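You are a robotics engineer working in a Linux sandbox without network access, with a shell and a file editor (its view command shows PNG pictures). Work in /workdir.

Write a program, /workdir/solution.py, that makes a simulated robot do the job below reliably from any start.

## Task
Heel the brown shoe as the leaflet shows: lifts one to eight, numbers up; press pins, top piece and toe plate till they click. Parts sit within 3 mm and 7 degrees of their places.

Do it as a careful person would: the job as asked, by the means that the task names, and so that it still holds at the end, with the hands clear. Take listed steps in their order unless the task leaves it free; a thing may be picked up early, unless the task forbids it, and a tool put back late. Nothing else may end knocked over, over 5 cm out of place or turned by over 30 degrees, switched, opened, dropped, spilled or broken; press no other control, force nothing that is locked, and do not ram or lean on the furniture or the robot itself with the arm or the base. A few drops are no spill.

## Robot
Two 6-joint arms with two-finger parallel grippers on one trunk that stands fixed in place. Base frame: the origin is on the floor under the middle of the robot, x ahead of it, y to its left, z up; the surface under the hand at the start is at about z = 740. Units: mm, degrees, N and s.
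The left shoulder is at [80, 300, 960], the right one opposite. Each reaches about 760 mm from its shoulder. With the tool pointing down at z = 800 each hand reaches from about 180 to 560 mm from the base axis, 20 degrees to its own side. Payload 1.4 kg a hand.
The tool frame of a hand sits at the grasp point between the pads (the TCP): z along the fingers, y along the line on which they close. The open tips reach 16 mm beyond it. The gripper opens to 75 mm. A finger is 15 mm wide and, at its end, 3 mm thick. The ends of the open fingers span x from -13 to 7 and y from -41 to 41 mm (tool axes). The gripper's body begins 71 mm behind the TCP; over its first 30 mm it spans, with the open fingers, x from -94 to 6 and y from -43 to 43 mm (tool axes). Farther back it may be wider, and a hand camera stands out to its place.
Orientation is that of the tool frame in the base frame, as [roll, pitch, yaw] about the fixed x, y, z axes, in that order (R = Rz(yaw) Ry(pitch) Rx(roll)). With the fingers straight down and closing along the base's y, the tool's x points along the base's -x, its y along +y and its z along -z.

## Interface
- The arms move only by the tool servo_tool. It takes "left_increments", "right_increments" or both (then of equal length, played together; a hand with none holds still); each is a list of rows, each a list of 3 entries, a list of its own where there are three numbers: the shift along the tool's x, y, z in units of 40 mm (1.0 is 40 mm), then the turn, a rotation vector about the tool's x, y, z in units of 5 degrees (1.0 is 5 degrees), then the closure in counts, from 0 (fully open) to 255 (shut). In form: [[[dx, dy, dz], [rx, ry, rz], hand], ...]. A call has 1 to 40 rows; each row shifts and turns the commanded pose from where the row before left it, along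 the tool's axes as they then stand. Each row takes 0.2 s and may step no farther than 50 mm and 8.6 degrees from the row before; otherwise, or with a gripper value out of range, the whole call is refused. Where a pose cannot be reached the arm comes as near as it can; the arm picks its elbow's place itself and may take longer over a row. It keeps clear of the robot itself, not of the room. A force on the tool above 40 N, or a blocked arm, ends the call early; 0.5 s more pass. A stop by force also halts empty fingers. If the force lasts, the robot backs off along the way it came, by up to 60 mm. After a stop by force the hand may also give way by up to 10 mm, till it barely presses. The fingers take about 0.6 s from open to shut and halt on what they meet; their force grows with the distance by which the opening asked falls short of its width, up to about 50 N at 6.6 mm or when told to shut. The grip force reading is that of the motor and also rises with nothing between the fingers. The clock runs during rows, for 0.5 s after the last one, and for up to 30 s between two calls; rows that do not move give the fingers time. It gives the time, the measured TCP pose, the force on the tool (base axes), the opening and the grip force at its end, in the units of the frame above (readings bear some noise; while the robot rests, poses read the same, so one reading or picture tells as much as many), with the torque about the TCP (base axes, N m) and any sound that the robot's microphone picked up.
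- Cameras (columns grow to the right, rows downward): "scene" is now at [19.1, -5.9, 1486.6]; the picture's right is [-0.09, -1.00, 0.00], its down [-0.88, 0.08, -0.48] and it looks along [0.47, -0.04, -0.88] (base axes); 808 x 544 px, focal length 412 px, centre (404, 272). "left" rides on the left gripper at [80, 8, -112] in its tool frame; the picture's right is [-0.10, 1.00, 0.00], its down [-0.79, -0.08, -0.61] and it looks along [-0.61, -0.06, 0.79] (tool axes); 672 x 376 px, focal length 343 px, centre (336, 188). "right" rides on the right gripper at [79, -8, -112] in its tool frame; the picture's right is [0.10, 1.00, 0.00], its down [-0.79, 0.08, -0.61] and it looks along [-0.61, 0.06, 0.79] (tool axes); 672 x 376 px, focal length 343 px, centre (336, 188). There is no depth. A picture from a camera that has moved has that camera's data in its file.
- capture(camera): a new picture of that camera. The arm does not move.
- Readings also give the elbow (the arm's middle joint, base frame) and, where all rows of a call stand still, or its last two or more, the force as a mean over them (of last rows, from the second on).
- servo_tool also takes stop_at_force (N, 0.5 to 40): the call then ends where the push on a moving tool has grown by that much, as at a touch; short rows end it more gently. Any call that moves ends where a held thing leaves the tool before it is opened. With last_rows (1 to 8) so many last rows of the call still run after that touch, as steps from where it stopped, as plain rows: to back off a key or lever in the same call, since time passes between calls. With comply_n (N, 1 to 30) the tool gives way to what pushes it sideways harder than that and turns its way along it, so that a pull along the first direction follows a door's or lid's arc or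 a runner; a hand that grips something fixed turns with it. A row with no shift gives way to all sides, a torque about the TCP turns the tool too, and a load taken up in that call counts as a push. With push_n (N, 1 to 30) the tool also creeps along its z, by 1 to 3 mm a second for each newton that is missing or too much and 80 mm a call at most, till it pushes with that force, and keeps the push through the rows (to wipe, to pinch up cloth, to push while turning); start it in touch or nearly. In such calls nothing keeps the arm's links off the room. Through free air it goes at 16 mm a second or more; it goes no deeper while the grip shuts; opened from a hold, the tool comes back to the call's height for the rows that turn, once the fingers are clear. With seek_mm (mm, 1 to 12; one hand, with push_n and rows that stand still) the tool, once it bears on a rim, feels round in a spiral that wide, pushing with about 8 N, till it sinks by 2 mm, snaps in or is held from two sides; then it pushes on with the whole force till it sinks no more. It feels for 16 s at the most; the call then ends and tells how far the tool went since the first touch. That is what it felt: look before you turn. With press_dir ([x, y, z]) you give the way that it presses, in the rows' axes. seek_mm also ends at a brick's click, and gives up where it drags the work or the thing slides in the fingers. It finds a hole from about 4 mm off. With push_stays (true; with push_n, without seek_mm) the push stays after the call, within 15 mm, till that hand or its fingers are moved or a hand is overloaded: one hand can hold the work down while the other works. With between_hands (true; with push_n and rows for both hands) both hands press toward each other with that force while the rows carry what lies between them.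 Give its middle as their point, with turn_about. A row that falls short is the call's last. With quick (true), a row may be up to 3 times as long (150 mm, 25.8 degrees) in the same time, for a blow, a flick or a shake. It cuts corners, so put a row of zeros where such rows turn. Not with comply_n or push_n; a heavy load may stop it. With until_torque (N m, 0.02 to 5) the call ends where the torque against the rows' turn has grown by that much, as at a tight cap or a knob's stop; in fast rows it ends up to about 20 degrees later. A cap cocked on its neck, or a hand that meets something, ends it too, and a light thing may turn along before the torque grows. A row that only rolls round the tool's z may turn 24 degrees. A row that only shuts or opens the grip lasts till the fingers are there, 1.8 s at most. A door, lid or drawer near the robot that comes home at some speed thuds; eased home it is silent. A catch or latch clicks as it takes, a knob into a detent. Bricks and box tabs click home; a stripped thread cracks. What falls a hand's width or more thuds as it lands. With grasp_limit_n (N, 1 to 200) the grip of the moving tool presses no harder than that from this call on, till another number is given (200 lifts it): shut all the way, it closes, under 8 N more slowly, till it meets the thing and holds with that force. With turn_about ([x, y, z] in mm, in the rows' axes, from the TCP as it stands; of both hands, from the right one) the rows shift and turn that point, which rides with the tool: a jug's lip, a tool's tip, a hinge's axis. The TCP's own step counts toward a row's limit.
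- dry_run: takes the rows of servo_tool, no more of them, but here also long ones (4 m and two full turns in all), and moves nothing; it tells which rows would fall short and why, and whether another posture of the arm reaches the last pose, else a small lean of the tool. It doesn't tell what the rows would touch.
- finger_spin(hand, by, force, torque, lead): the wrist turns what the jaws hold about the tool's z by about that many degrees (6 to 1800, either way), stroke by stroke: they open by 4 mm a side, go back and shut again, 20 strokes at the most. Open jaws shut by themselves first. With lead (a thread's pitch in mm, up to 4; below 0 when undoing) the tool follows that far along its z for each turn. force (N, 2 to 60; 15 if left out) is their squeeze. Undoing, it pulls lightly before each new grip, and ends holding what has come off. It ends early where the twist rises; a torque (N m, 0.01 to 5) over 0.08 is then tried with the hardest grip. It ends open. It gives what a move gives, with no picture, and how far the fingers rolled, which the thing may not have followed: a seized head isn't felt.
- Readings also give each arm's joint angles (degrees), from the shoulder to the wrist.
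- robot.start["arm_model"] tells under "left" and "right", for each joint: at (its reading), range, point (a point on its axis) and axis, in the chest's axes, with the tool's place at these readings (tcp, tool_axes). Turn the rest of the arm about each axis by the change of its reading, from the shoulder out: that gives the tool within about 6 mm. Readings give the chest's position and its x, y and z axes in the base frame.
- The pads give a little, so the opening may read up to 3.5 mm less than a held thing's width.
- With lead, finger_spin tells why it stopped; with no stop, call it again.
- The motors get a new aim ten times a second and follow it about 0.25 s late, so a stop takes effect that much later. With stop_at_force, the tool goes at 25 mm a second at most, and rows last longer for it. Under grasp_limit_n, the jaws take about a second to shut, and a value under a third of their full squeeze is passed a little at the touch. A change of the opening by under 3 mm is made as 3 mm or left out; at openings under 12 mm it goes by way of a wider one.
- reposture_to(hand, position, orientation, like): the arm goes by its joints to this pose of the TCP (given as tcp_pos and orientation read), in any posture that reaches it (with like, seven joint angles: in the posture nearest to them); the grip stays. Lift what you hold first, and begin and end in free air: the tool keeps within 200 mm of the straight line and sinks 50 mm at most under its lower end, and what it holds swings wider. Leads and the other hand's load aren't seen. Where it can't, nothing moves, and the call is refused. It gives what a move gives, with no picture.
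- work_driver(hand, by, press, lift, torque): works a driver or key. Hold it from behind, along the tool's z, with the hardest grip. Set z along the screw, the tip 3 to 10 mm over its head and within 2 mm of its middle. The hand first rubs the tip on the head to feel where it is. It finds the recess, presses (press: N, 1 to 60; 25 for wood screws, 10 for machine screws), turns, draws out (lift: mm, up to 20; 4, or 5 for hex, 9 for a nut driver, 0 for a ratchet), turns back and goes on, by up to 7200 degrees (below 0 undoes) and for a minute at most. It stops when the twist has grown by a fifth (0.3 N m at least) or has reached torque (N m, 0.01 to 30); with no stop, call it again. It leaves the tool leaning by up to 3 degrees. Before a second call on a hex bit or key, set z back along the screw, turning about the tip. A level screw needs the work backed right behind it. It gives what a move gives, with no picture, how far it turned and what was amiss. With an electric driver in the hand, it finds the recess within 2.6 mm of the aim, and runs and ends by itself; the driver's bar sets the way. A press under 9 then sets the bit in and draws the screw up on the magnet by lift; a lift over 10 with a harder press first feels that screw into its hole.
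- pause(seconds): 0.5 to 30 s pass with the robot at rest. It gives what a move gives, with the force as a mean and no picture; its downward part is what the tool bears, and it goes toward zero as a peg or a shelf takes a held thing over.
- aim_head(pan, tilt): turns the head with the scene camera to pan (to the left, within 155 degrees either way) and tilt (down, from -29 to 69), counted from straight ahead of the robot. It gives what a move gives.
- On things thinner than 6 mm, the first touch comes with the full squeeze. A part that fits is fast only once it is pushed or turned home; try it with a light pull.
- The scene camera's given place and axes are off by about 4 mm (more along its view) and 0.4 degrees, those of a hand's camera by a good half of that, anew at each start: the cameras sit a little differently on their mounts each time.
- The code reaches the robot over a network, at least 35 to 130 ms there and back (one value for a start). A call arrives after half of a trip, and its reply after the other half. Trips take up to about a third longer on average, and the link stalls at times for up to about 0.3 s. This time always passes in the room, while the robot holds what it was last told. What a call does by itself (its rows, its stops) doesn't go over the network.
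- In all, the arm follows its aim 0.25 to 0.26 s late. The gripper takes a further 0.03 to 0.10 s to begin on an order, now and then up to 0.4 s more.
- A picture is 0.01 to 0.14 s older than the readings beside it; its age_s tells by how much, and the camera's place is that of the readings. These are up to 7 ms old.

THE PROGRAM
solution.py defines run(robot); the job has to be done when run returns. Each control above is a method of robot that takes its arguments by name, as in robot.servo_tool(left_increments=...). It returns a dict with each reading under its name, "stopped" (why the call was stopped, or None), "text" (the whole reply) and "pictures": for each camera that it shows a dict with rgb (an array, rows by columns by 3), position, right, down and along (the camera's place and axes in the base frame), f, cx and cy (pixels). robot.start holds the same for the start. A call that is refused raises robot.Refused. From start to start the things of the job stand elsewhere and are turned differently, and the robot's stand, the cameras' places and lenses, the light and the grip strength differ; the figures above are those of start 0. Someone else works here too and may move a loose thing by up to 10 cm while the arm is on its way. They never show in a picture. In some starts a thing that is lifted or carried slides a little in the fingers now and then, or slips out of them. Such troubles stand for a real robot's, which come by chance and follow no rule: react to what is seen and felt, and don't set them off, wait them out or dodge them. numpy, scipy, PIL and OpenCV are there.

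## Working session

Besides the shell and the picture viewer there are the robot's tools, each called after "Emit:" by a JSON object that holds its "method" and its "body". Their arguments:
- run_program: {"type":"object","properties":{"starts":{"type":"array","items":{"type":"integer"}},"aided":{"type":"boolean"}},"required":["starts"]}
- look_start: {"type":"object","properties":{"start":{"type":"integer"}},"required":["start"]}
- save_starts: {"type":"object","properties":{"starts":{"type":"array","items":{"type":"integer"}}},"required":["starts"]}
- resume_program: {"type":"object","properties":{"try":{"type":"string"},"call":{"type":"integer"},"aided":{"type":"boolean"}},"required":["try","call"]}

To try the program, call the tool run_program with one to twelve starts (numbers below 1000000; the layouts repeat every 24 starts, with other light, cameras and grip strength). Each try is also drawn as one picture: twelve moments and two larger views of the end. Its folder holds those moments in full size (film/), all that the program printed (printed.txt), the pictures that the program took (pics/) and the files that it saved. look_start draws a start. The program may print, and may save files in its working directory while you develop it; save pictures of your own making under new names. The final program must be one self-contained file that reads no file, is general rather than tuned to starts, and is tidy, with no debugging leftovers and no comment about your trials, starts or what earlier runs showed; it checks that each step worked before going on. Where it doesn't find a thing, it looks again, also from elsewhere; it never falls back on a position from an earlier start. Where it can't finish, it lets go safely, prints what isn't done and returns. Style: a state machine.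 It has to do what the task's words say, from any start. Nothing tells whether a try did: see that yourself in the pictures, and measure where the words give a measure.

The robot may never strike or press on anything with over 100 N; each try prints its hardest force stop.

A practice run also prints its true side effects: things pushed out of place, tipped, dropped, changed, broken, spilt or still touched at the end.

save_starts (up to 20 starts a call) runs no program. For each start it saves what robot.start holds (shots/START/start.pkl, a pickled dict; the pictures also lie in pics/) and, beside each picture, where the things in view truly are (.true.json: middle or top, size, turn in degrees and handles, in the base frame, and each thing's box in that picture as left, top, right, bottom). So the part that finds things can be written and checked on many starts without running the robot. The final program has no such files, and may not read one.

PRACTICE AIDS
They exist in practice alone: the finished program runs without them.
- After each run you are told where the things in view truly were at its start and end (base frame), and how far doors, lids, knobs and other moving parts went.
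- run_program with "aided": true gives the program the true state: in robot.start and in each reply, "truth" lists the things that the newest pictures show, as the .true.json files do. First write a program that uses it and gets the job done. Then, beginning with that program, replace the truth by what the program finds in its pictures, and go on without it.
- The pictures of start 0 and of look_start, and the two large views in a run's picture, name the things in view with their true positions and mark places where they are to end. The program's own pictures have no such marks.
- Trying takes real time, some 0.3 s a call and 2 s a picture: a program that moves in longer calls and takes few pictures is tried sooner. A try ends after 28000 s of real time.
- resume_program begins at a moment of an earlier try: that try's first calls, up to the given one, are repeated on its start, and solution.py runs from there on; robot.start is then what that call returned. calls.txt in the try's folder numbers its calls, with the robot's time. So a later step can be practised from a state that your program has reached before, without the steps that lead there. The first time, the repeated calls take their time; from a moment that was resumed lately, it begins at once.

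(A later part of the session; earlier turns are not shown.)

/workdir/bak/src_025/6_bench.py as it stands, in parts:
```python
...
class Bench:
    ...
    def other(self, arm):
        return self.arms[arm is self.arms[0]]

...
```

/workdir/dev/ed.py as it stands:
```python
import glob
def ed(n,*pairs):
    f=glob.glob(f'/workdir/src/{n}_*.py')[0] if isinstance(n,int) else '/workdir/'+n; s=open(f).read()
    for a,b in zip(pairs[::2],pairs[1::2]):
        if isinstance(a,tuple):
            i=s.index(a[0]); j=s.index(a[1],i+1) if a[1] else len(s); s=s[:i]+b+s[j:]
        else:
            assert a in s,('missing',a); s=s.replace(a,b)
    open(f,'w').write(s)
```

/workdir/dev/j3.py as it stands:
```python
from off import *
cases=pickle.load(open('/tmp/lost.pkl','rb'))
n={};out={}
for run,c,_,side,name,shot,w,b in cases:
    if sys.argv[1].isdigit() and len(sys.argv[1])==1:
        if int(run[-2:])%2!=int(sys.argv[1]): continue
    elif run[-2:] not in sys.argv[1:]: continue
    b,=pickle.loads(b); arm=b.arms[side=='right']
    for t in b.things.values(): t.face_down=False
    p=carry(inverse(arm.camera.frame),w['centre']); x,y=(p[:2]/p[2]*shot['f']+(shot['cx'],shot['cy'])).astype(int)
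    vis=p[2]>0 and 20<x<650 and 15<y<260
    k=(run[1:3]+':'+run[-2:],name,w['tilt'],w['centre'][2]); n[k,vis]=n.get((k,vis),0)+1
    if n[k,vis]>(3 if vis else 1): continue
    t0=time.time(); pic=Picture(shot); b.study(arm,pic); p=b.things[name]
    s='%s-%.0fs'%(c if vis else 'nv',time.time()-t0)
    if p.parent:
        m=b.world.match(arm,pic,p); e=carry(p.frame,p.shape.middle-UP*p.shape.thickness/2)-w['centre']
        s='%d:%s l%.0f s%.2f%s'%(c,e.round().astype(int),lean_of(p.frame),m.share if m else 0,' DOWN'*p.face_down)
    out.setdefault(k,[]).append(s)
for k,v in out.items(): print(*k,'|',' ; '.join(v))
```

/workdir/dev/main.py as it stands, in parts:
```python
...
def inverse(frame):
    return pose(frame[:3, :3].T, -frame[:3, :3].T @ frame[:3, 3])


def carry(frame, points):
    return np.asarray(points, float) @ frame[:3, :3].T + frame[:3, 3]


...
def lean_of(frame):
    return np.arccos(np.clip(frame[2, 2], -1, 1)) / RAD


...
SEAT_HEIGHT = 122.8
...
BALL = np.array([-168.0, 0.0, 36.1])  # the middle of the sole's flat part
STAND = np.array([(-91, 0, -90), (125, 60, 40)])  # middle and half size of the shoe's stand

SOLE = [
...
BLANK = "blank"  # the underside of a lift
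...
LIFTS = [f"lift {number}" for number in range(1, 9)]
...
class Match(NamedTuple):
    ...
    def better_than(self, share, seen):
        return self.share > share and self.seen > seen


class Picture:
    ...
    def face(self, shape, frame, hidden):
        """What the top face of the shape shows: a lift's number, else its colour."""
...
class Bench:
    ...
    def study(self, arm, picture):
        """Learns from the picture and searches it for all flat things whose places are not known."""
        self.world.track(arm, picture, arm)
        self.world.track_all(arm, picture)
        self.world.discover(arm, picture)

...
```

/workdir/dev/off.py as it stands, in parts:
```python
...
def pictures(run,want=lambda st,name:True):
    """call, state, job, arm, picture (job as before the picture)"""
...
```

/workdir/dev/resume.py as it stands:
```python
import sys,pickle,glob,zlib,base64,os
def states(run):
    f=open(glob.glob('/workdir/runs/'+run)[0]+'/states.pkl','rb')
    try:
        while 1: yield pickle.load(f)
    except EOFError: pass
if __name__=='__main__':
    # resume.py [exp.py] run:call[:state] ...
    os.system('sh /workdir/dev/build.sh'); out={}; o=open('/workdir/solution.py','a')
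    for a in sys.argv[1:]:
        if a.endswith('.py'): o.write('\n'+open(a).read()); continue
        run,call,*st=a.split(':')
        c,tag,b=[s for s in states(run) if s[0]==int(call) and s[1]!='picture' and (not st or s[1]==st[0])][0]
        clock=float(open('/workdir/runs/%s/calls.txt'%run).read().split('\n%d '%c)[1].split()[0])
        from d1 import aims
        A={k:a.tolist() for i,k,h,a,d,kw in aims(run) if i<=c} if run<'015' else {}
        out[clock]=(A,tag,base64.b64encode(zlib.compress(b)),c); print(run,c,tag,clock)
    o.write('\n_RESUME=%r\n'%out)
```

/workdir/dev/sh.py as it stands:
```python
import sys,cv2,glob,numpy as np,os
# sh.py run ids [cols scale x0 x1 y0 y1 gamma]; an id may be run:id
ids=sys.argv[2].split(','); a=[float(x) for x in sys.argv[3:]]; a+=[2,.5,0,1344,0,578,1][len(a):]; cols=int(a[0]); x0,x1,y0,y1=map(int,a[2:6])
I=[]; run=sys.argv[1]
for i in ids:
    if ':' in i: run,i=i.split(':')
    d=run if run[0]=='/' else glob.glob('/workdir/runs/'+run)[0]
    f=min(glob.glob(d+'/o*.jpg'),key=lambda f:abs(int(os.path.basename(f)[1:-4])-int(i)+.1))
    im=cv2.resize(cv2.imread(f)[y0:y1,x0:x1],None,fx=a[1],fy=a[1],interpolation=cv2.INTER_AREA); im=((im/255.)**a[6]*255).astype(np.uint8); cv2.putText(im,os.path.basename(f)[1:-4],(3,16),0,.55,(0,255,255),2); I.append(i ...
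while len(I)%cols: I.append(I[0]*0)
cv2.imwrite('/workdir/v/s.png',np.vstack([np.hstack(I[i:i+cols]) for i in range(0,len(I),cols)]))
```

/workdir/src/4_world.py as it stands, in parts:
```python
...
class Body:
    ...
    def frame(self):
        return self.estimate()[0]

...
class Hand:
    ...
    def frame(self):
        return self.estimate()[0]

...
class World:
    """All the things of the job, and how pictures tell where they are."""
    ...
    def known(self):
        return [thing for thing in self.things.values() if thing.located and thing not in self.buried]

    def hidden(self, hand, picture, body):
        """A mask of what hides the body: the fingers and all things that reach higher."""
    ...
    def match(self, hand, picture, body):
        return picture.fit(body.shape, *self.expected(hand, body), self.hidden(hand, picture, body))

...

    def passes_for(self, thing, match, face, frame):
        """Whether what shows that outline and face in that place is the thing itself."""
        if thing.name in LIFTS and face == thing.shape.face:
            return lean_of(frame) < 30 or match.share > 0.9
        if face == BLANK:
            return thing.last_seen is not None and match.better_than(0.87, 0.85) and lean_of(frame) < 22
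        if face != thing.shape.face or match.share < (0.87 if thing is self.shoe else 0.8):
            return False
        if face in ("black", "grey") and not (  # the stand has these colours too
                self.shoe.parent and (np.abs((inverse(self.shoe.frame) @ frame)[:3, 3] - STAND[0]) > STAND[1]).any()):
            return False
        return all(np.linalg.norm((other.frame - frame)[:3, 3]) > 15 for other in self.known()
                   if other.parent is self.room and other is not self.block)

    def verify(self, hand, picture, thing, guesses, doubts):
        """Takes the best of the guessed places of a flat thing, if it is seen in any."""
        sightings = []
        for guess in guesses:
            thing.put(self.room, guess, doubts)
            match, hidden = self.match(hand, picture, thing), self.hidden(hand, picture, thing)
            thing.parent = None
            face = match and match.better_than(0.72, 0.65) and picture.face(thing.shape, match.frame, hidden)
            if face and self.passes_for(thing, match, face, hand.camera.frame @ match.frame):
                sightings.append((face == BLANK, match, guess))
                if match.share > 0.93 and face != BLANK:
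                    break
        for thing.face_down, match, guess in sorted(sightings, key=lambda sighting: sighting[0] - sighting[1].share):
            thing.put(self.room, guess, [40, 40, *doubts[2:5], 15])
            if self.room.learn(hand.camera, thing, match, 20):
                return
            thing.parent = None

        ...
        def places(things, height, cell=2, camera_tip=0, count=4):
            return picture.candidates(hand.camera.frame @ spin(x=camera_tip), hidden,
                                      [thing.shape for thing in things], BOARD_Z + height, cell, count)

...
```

```bash
cd /workdir/dev; python - <<'E'
from ed import ed
ed(2,'''STAND = np.array([(-91, 0, -90), (125, 60, 40)])  # middle and half size of the shoe's stand
''','''STAND = np.array([(-91, 0, -90), (125, 60, 40)])  # middle and half size, seen from the shoe
WORKPLACE = np.array([(-61, 60, -40), (435, 210, 125)])  # likewise: the board and all that is on it
''')
ed(4,('''    def passes_for(''','''    def verify('''),'''    def within(self, box, frame):
        return self.shoe.located and (np.abs((inverse(self.shoe.frame) @ frame)[:3, 3] - box[0]) < box[1]).all()

    def passes_for(self, thing, match, face, frame):
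        """Whether what shows that outline and face in that place is the thing itself."""
        if thing.name in LIFTS and face == thing.shape.face:
            return lean_of(frame) < 30 or match.share > 0.9
        if face in (BLANK, "black", "grey") and (self.within(STAND, frame) or not self.within(WORKPLACE, frame)):
            return False
        if face == BLANK:
            return thing.last_seen is not None and match.better_than(0.87, 0.85) and lean_of(frame) < 22
        if face != thing.shape.face or match.share < (0.87 if thing is self.shoe else 0.8):
            return False
        return all(np.linalg.norm((other.frame - frame)[:3, 3]) > 15 for other in self.known()
                   if other.parent is self.room and other is not self.block)

''')
E
cat load.py | head -20
cat > j7.py <<'E'
from off import *
W='x one two three four five six seven eight'.split()
for a in sys.argv[1:]:
    run,lo,hi=a.split(':'); n=0
    for c,st,job,arm,pic in pictures(run,lambda st,n:st=='locate'):
        if not int(lo)<=c<=int(hi): continue
        p=job.part; b=job.bench
        key='number '+W[int(p.name[-1])] if p.name in LIFTS else p.name
        w=[w for w in job.truth or [] if key in w['name']]
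        if not w: continue
        w=w[0]; q=carry(inverse(arm.camera.frame),w['centre']); x,y=(q[:2]/q[2]*pic.focal+pic.centre).astype(int)
        notes=[]; old=World.match
        def m(s,h,pi,body):
            r=old(s,h,pi,body)
            if r and body is p:
                F=h.camera.frame@r.frame; e=carry(F,p.shape.middle)-w['centre']
                if np.linalg.norm(e)<30: notes.append((round(r.share,2),round(r.seen,2),int(lean_of(F)),e.round().astype(int).tolist(),pi.face(p.shape,r.frame,s.hidden(h,pi,body))))
            return r
        World.match=m; t0=time.time(); b.study(arm,pic); World.match=old
        print(run,c,p.name,'px',x,y,'tilt',w['tilt'],'FOUND %s'%p.frame[:3,3].round() if p.parent else '-','%.0fs'%(time.time()-t0),len(notes),[tuple(map(str,n)) for n in sorted(notes,key=lambda n:-n[0])[:2]])
E
python j7.py 032_start33:460:467 032_start26:557:600 032_start31:206:250 | sed "s/'//g" | cut -c1-220
```

```text
import glob,pickle,time,sys
exec(compile(''.join(open(f).read() for f in sorted(glob.glob('/workdir/src/[0-9]_*.py'))),'/workdir/dev/main.py','exec'))
open('/workdir/dev/main.py','w').write(''.join(open(f).read() for f in sorted(glob.glob('/workdir/src/[0-9]_*.py'))))
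np.set_printoptions(precision=2,suppress=True,linewidth=170)
def rec(run):
    f=open(glob.glob('/workdir/runs/'+run)[0]+'/rec.pkl','rb'); out=[pickle.load(f)]
    try:
        while 1: out.append(pickle.load(f))
    except EOFError: pass
    for n,k,d in out[1:]:
        for p in d['pictures'].values(): p['rgb']=cv2.imdecode(p['rgb'],1)
    return out
032_start33 461 toe plate px 291 2 tilt 39 - 1s 0 []
032_start33 463 toe plate px 319 130 tilt 39 - 2s 0 []
032_start33 465 toe plate px 250 139 tilt 39 - 2s 0 []
032_start33 467 toe plate px 399 102 tilt 39 FOUND [358. -89. 750.] 2s 14 [(0.89, 1.0, 21, [12, 5, -4], grey), (0.83, 1.0, 16, [4, 1, 11], grey)]
032_start26 566 lift 8 px 386 -65 tilt 29 - 2s 0 []
032_start26 568 lift 8 px 353 138 tilt 29 - 2s 0 []
032_start26 570 lift 8 px 418 124 tilt 29 - 2s 0 []
032_start26 572 lift 8 px 268 110 tilt 29 - 2s 7 [(0.77, 1.0, 24, [-8, -1, 7], None), (0.71, 1.0, 21, [-12, 1, -1], None)]
032_start26 574 lift 8 px 212 -77 tilt 29 - 2s 0 []
032_start26 578 lift 8 px 586 68 tilt 29 - 3s 0 []
032_start26 580 lift 8 px 403 158 tilt 29 - 3s 0 []
032_start26 582 lift 8 px 475 0 tilt 29 - 1s 0 []
032_start26 588 lift 8 px 571 144 tilt 29 - 2s 0 []
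032_start26 590 lift 8 px 457 186 tilt 29 - 2s 0 []
032_start26 593 lift 8 px 137 44 tilt 29 - 2s 14 [(0.83, 0.32, 1, [-7, -11, -7], None), (0.75, 1.0, 36, [3, -10, -3], None)]
032_start26 595 lift 8 px 323 152 tilt 29 - 2s 0 []
032_start26 597 lift 8 px 248 -43 tilt 29 - 2s 0 []
032_start26 599 lift 8 px 339 -65 tilt 29 - 1s 0 []
032_start31 213 lift 4 px 313 -19 tilt 25 - 3s 0 []
032_start31 215 lift 4 px 329 149 tilt 25 - 2s 0 []
032_start31 217 lift 4 px 263 147 tilt 25 - 2s 7 [(0.74, 0.95, 16, [-12, 4, 10], None), (0.64, 0.87, 8, [-12, 8, 7], None)]
032_start31 219 lift 4 px 410 126 tilt 25 - 2s 0 []
032_start31 221 lift 4 px 460 -42 tilt 25 - 2s 0 []
032_start31 223 lift 4 px 530 59 tilt 25 - 3s 13 [(0.72, 0.66, 7, [1, 17, -6], None), (0.69, 1.0, 15, [-3, 5, 9], None)]
032_start31 225 lift 4 px 352 157 tilt 25 - 2s 0 []
032_start31 227 lift 4 px 413 -11 tilt 25 - 2s 0 []
032_start31 229 lift 4 px 336 -47 tilt 25 - 1s 0 []
032_start31 231 lift 4 px 489 -77 tilt 25 - 1s 0 []
032_start31 233 lift 4 px 519 142 tilt 25 - 2s 7 [(0.72, 1.0, 4, [-10, 6, 6], None), (0.68, 1.0, 13, [-7, 4, 9], None)]
032_start31 235 lift 4 px 409 187 tilt 25 - 2s 0 []
032_start31 239 lift 4 px 109 67 tilt 25 - 2s 0 []
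032_start31 241 lift 4 px 279 163 tilt 25 - 2s 0 []
032_start31 243 lift 4 px 203 -8 tilt 25 - 2s 0 []
032_start31 245 lift 4 px 285 -34 tilt 25 - 1s 0 []
032_start31 247 lift 4 px 139 -47 tilt 25 - 1s 0 []
032_start31 249 lift 4 px 111 149 tilt 25 - 2s 0 []
```

```bash
cd /workdir/dev; python - <<'E'
from ed import ed
ed(4,'''                frames = [frame for height in (8, 20, *SEAT_HEIGHT + np.array([10, 26, 42]))
                          for frame in places([part], height, count=2)[0]
''','''                frames = [frame for height in (8, 20, *SEAT_HEIGHT + np.array([10, 26, 42]))
                          for frame in places([part], height, count=2 if height > SEAT_HEIGHT else 7)[0]
''')
E
python j7.py 032_start33:460:467 032_start26:557:600 032_start31:206:250 | sed "s/'//g" | grep -v "px [0-9]* -" | cut -c1-220; cd ..; python dev/sh.py 032_start26 568,570,580,595 2 0.7
```

```text
032_start33 461 toe plate px 291 2 tilt 39 - 2s 0 []
032_start33 463 toe plate px 319 130 tilt 39 - 3s 14 [(0.74, 1.0, 27, [-1, 6, 12], grey), (0.69, 1.0, 25, [4, 6, 0], grey)]
032_start33 465 toe plate px 250 139 tilt 39 - 2s 0 []
032_start33 467 toe plate px 399 102 tilt 39 FOUND [358. -89. 750.] 2s 14 [(0.89, 1.0, 21, [12, 5, -4], grey), (0.83, 1.0, 16, [4, 1, 11], grey)]
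032_start26 568 lift 8 px 353 138 tilt 29 - 3s 14 [(0.92, 0.36, 6, [-4, -4, -7], None), (0.83, 1.0, 13, [-2, -4, -7], None)]
032_start26 570 lift 8 px 418 124 tilt 29 - 2s 0 []
032_start26 572 lift 8 px 268 110 tilt 29 - 2s 14 [(0.89, 0.52, 12, [-6, -3, -11], None), (0.77, 1.0, 24, [-8, -1, 7], None)]
032_start26 578 lift 8 px 586 68 tilt 29 FOUND [411.  27. 766.] 2s 5 [(0.98, 1.0, 29, [-3, -1, 1], 8), (0.48, 1.0, 18, [-7, -3, 1], None)]
032_start26 580 lift 8 px 403 158 tilt 29 - 3s 13 [(0.76, 0.96, 10, [-11, -7, 5], None), (0.75, 0.96, 10, [-11, -7, 5], None)]
032_start26 582 lift 8 px 475 0 tilt 29 - 2s 0 []
032_start26 588 lift 8 px 571 144 tilt 29 - 3s 0 []
032_start26 590 lift 8 px 457 186 tilt 29 - 3s 14 [(0.88, 0.29, 2, [-3, 3, -12], None), (0.77, 1.0, 11, [-4, 7, -7], None)]
032_start26 593 lift 8 px 137 44 tilt 29 - 3s 14 [(0.83, 0.32, 1, [-7, -11, -7], None), (0.75, 1.0, 36, [3, -10, -3], None)]
032_start26 595 lift 8 px 323 152 tilt 29 - 3s 14 [(0.92, 0.34, 6, [-2, -2, -12], None), (0.71, 1.0, 23, [2, -4, -7], None)]
032_start31 215 lift 4 px 329 149 tilt 25 - 3s 6 [(0.77, 0.6, 38, [-3, 21, -7], None), (0.72, 0.51, 17, [1, 14, -6], None)]
032_start31 217 lift 4 px 263 147 tilt 25 - 3s 14 [(0.85, 0.34, 18, [0, 12, 1], None), (0.74, 0.95, 16, [-12, 4, 10], None)]
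032_start31 219 lift 4 px 410 126 tilt 25 FOUND [416. -16. 766.] 2s 10 [(1.0, 1.0, 24, [5, 12, -3], 4), (0.83, 0.48, 17, [-2, 10, 2], None)]
032_start31 223 lift 4 px 530 59 tilt 25 - 4s 13 [(0.72, 0.66, 7, [1, 17, -6], None), (0.69, 1.0, 15, [-3, 5, 9], None)]
032_start31 225 lift 4 px 352 157 tilt 25 - 3s 0 []
032_start31 233 lift 4 px 519 142 tilt 25 - 3s 13 [(0.8, 0.52, 17, [0, 12, -1], None), (0.72, 1.0, 4, [-10, 6, 6], None)]
032_start31 235 lift 4 px 409 187 tilt 25 - 3s 14 [(0.83, 0.38, 17, [1, 16, -1], None), (0.77, 1.0, 15, [-8, 6, 9], None)]
032_start31 239 lift 4 px 109 67 tilt 25 - 3s 17 [(0.86, 1.0, 25, [1, 9, 2], None), (0.83, 0.49, 15, [2, 8, -5], None)]
032_start31 241 lift 4 px 279 163 tilt 25 - 3s 14 [(0.85, 0.44, 18, [-1, 12, 2], None), (0.62, 1.0, 45, [-5, 16, -9], None)]
032_start31 249 lift 4 px 111 149 tilt 25 - 3s 12 [(0.89, 1.0, 43, [3, 24, -11], None), (0.72, 0.32, 3, [-3, 16, -5], None)]
```

View /workdir/v/s.png

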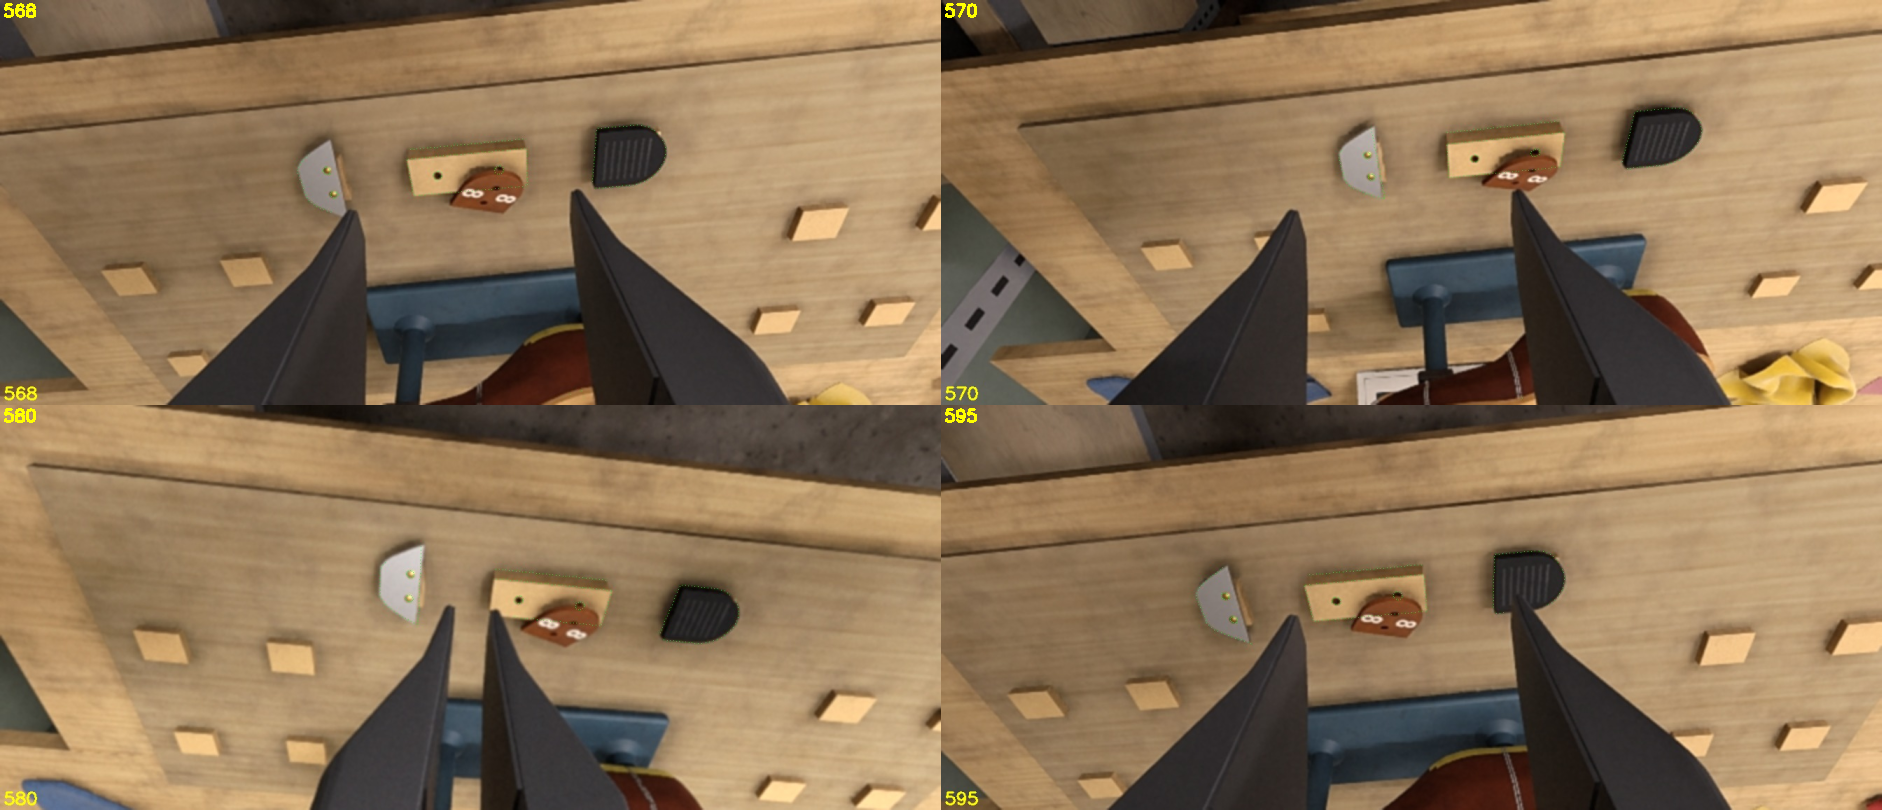

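```bash
cd /workdir/dev; ls -la /tmp/lost.pkl; (python j3.py 0 > /tmp/j30.txt &  python j3.py 1 > /tmp/j31.txt; wait); cat /tmp/j30.txt /tmp/j31.txt | sed 's/  */ /g; s/\[ /[/g' | cut -c1-150
```

```text
-rw-r--r-- 1 agent agent 256806615 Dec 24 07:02 /tmp/lost.pkl
27:40 lift 1 0 874.0 | 104:[-5 4 1] l1 s0.91 ; 106-5s ; nv-4s ; 116-4s
27:40 lift 3 180 751.0 | 281-3s ; 283-3s ; nv-3s ; 289-3s
27:52 lift 4 0 751.0 | nv-3s ; 170:[-5 0 0] l1 s0.99
27:52 lift 5 10 756.0 | nv-2s ; 227:[-5 -2 1] l9 s0.92
27:52 lift 6 12 756.0 | nv-2s ; 267:[-9 -4 6] l8 s0.95
27:52 lift 6 180 751.0 | nv-2s ; 306:[-5 -1 -1] l1 s0.94 DOWN ; 312-3s ; 314-3s
27:56 lift 1 180 751.0 | 107-4s ; 109-4s ; nv-2s ; 115-3s
27:60 lift 4 13 757.0 | 189:[0 8 -3] l14 s1.00
27:60 lift 7 0 760.0 | 272:[-1 8 -1] l3 s0.99
27:60 lift 8 0 760.0 | 328:[-2 8 0] l2 s0.97
27:60 top piece 0 914.0 | 384:[-4 7 -1] l1 s0.89
27:60 toe plate 23 910.0 | 438:[-1 7 1] l23 s0.92
27:62 lift 5 51 911.0 | 202-3s ; 204-3s ; nv-3s ; 210:[6 -2 0] l49 s0.96
27:66 lift 5 0 760.0 | 214:[3 -1 1] l2 s1.00
27:66 lift 6 0 760.0 | 251:[5 -1 1] l2 s0.95
27:66 lift 7 0 767.0 | 290:[5 -1 0] l1 s1.00
27:66 lift 8 0 760.0 | 326:[4 -1 1] l2 s0.97
27:66 top piece 0 762.0 | 363:[3 -1 2] l0 s1.00
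27:66 toe plate 0 909.0 | 416:[5 0 3] l2 s0.96
25:52 toe plate 15 911.0 | 365:[-6 1 3] l16 s0.90
25:56 lift 7 22 756.0 | 304:[-1 1 6] l26 s0.84 ; nv-2s ; 329:[1 2 -2] l21 s1.00
25:60 lift 4 0 910.0 | 226-3s ; nv-3s ; 230:[-3 3 -2] l1 s0.96
27:35 lift 7 0 751.0 | 258:[0 4 0] l2 s0.98
27:35 lift 8 180 751.0 | 298:[-3 5 4] l3 s0.97 DOWN ; 300-3s ; 302:[-3 4 6] l5 s1.00 DOWN ; nv-2s
27:37 lift 2 0 760.0 | 112:[8 0 0] l2 s0.99
27:37 lift 3 0 760.0 | 173:[2 -6 2] l2 s0.99
27:37 lift 4 0 760.0 | 211:[4 -5 0] l2 s1.00
27:37 lift 5 10 756.0 | nv-2s ; 287:[0 -6 3] l9 s0.95 ; 294:[1 -3 2] l8 s0.97 ; 301:[2 -3 2] l8 s1.00
27:39 lift 5 0 751.0 | 235:[-2 7 -1] l2 s1.00 ; nv-2s ; 241:[-3 7 0] l2 s1.00 ; 249:[-4 7 1] l2 s1.00
27:41 lift 2 0 767.0 | 125:[1 -4 1] l3 s0.96
27:41 lift 3 22 761.0 | nv-4s ; 177:[-1 -7 4] l20 s0.99 ; 181:[2 -7 3] l20 s0.96 ; 183:[-1 -8 4] l19 s0.94
27:45 lift 3 0 760.0 | 156:[-2 -2 2] l2 s1.00
27:45 lift 4 20 911.0 | 199-3s ; 201-4s ; nv-3s ; 207:[-10 -11 6] l20 s0.84
27:47 lift 2 2 914.0 | 114:[1 0 0] l3 s0.87
27:47 lift 7 18 759.0 | 233-3s ; 235-3s ; nv-2s ; 239:[-4 2 3] l17 s0.94
```

```bash
cd /workdir; cat dev/build.sh; sh dev/build.sh; cd dev; python mock.py 1 | tail -5; cd ..; grep -c "LANDED" solution.py; cp -r src bak/src_033
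```

```text
cd /workdir; cat src/[0-9]_*.py dev/tail.py > solution.py
mock 1 done 12 calls 239 pics 110 sim 454 real 45
0
```

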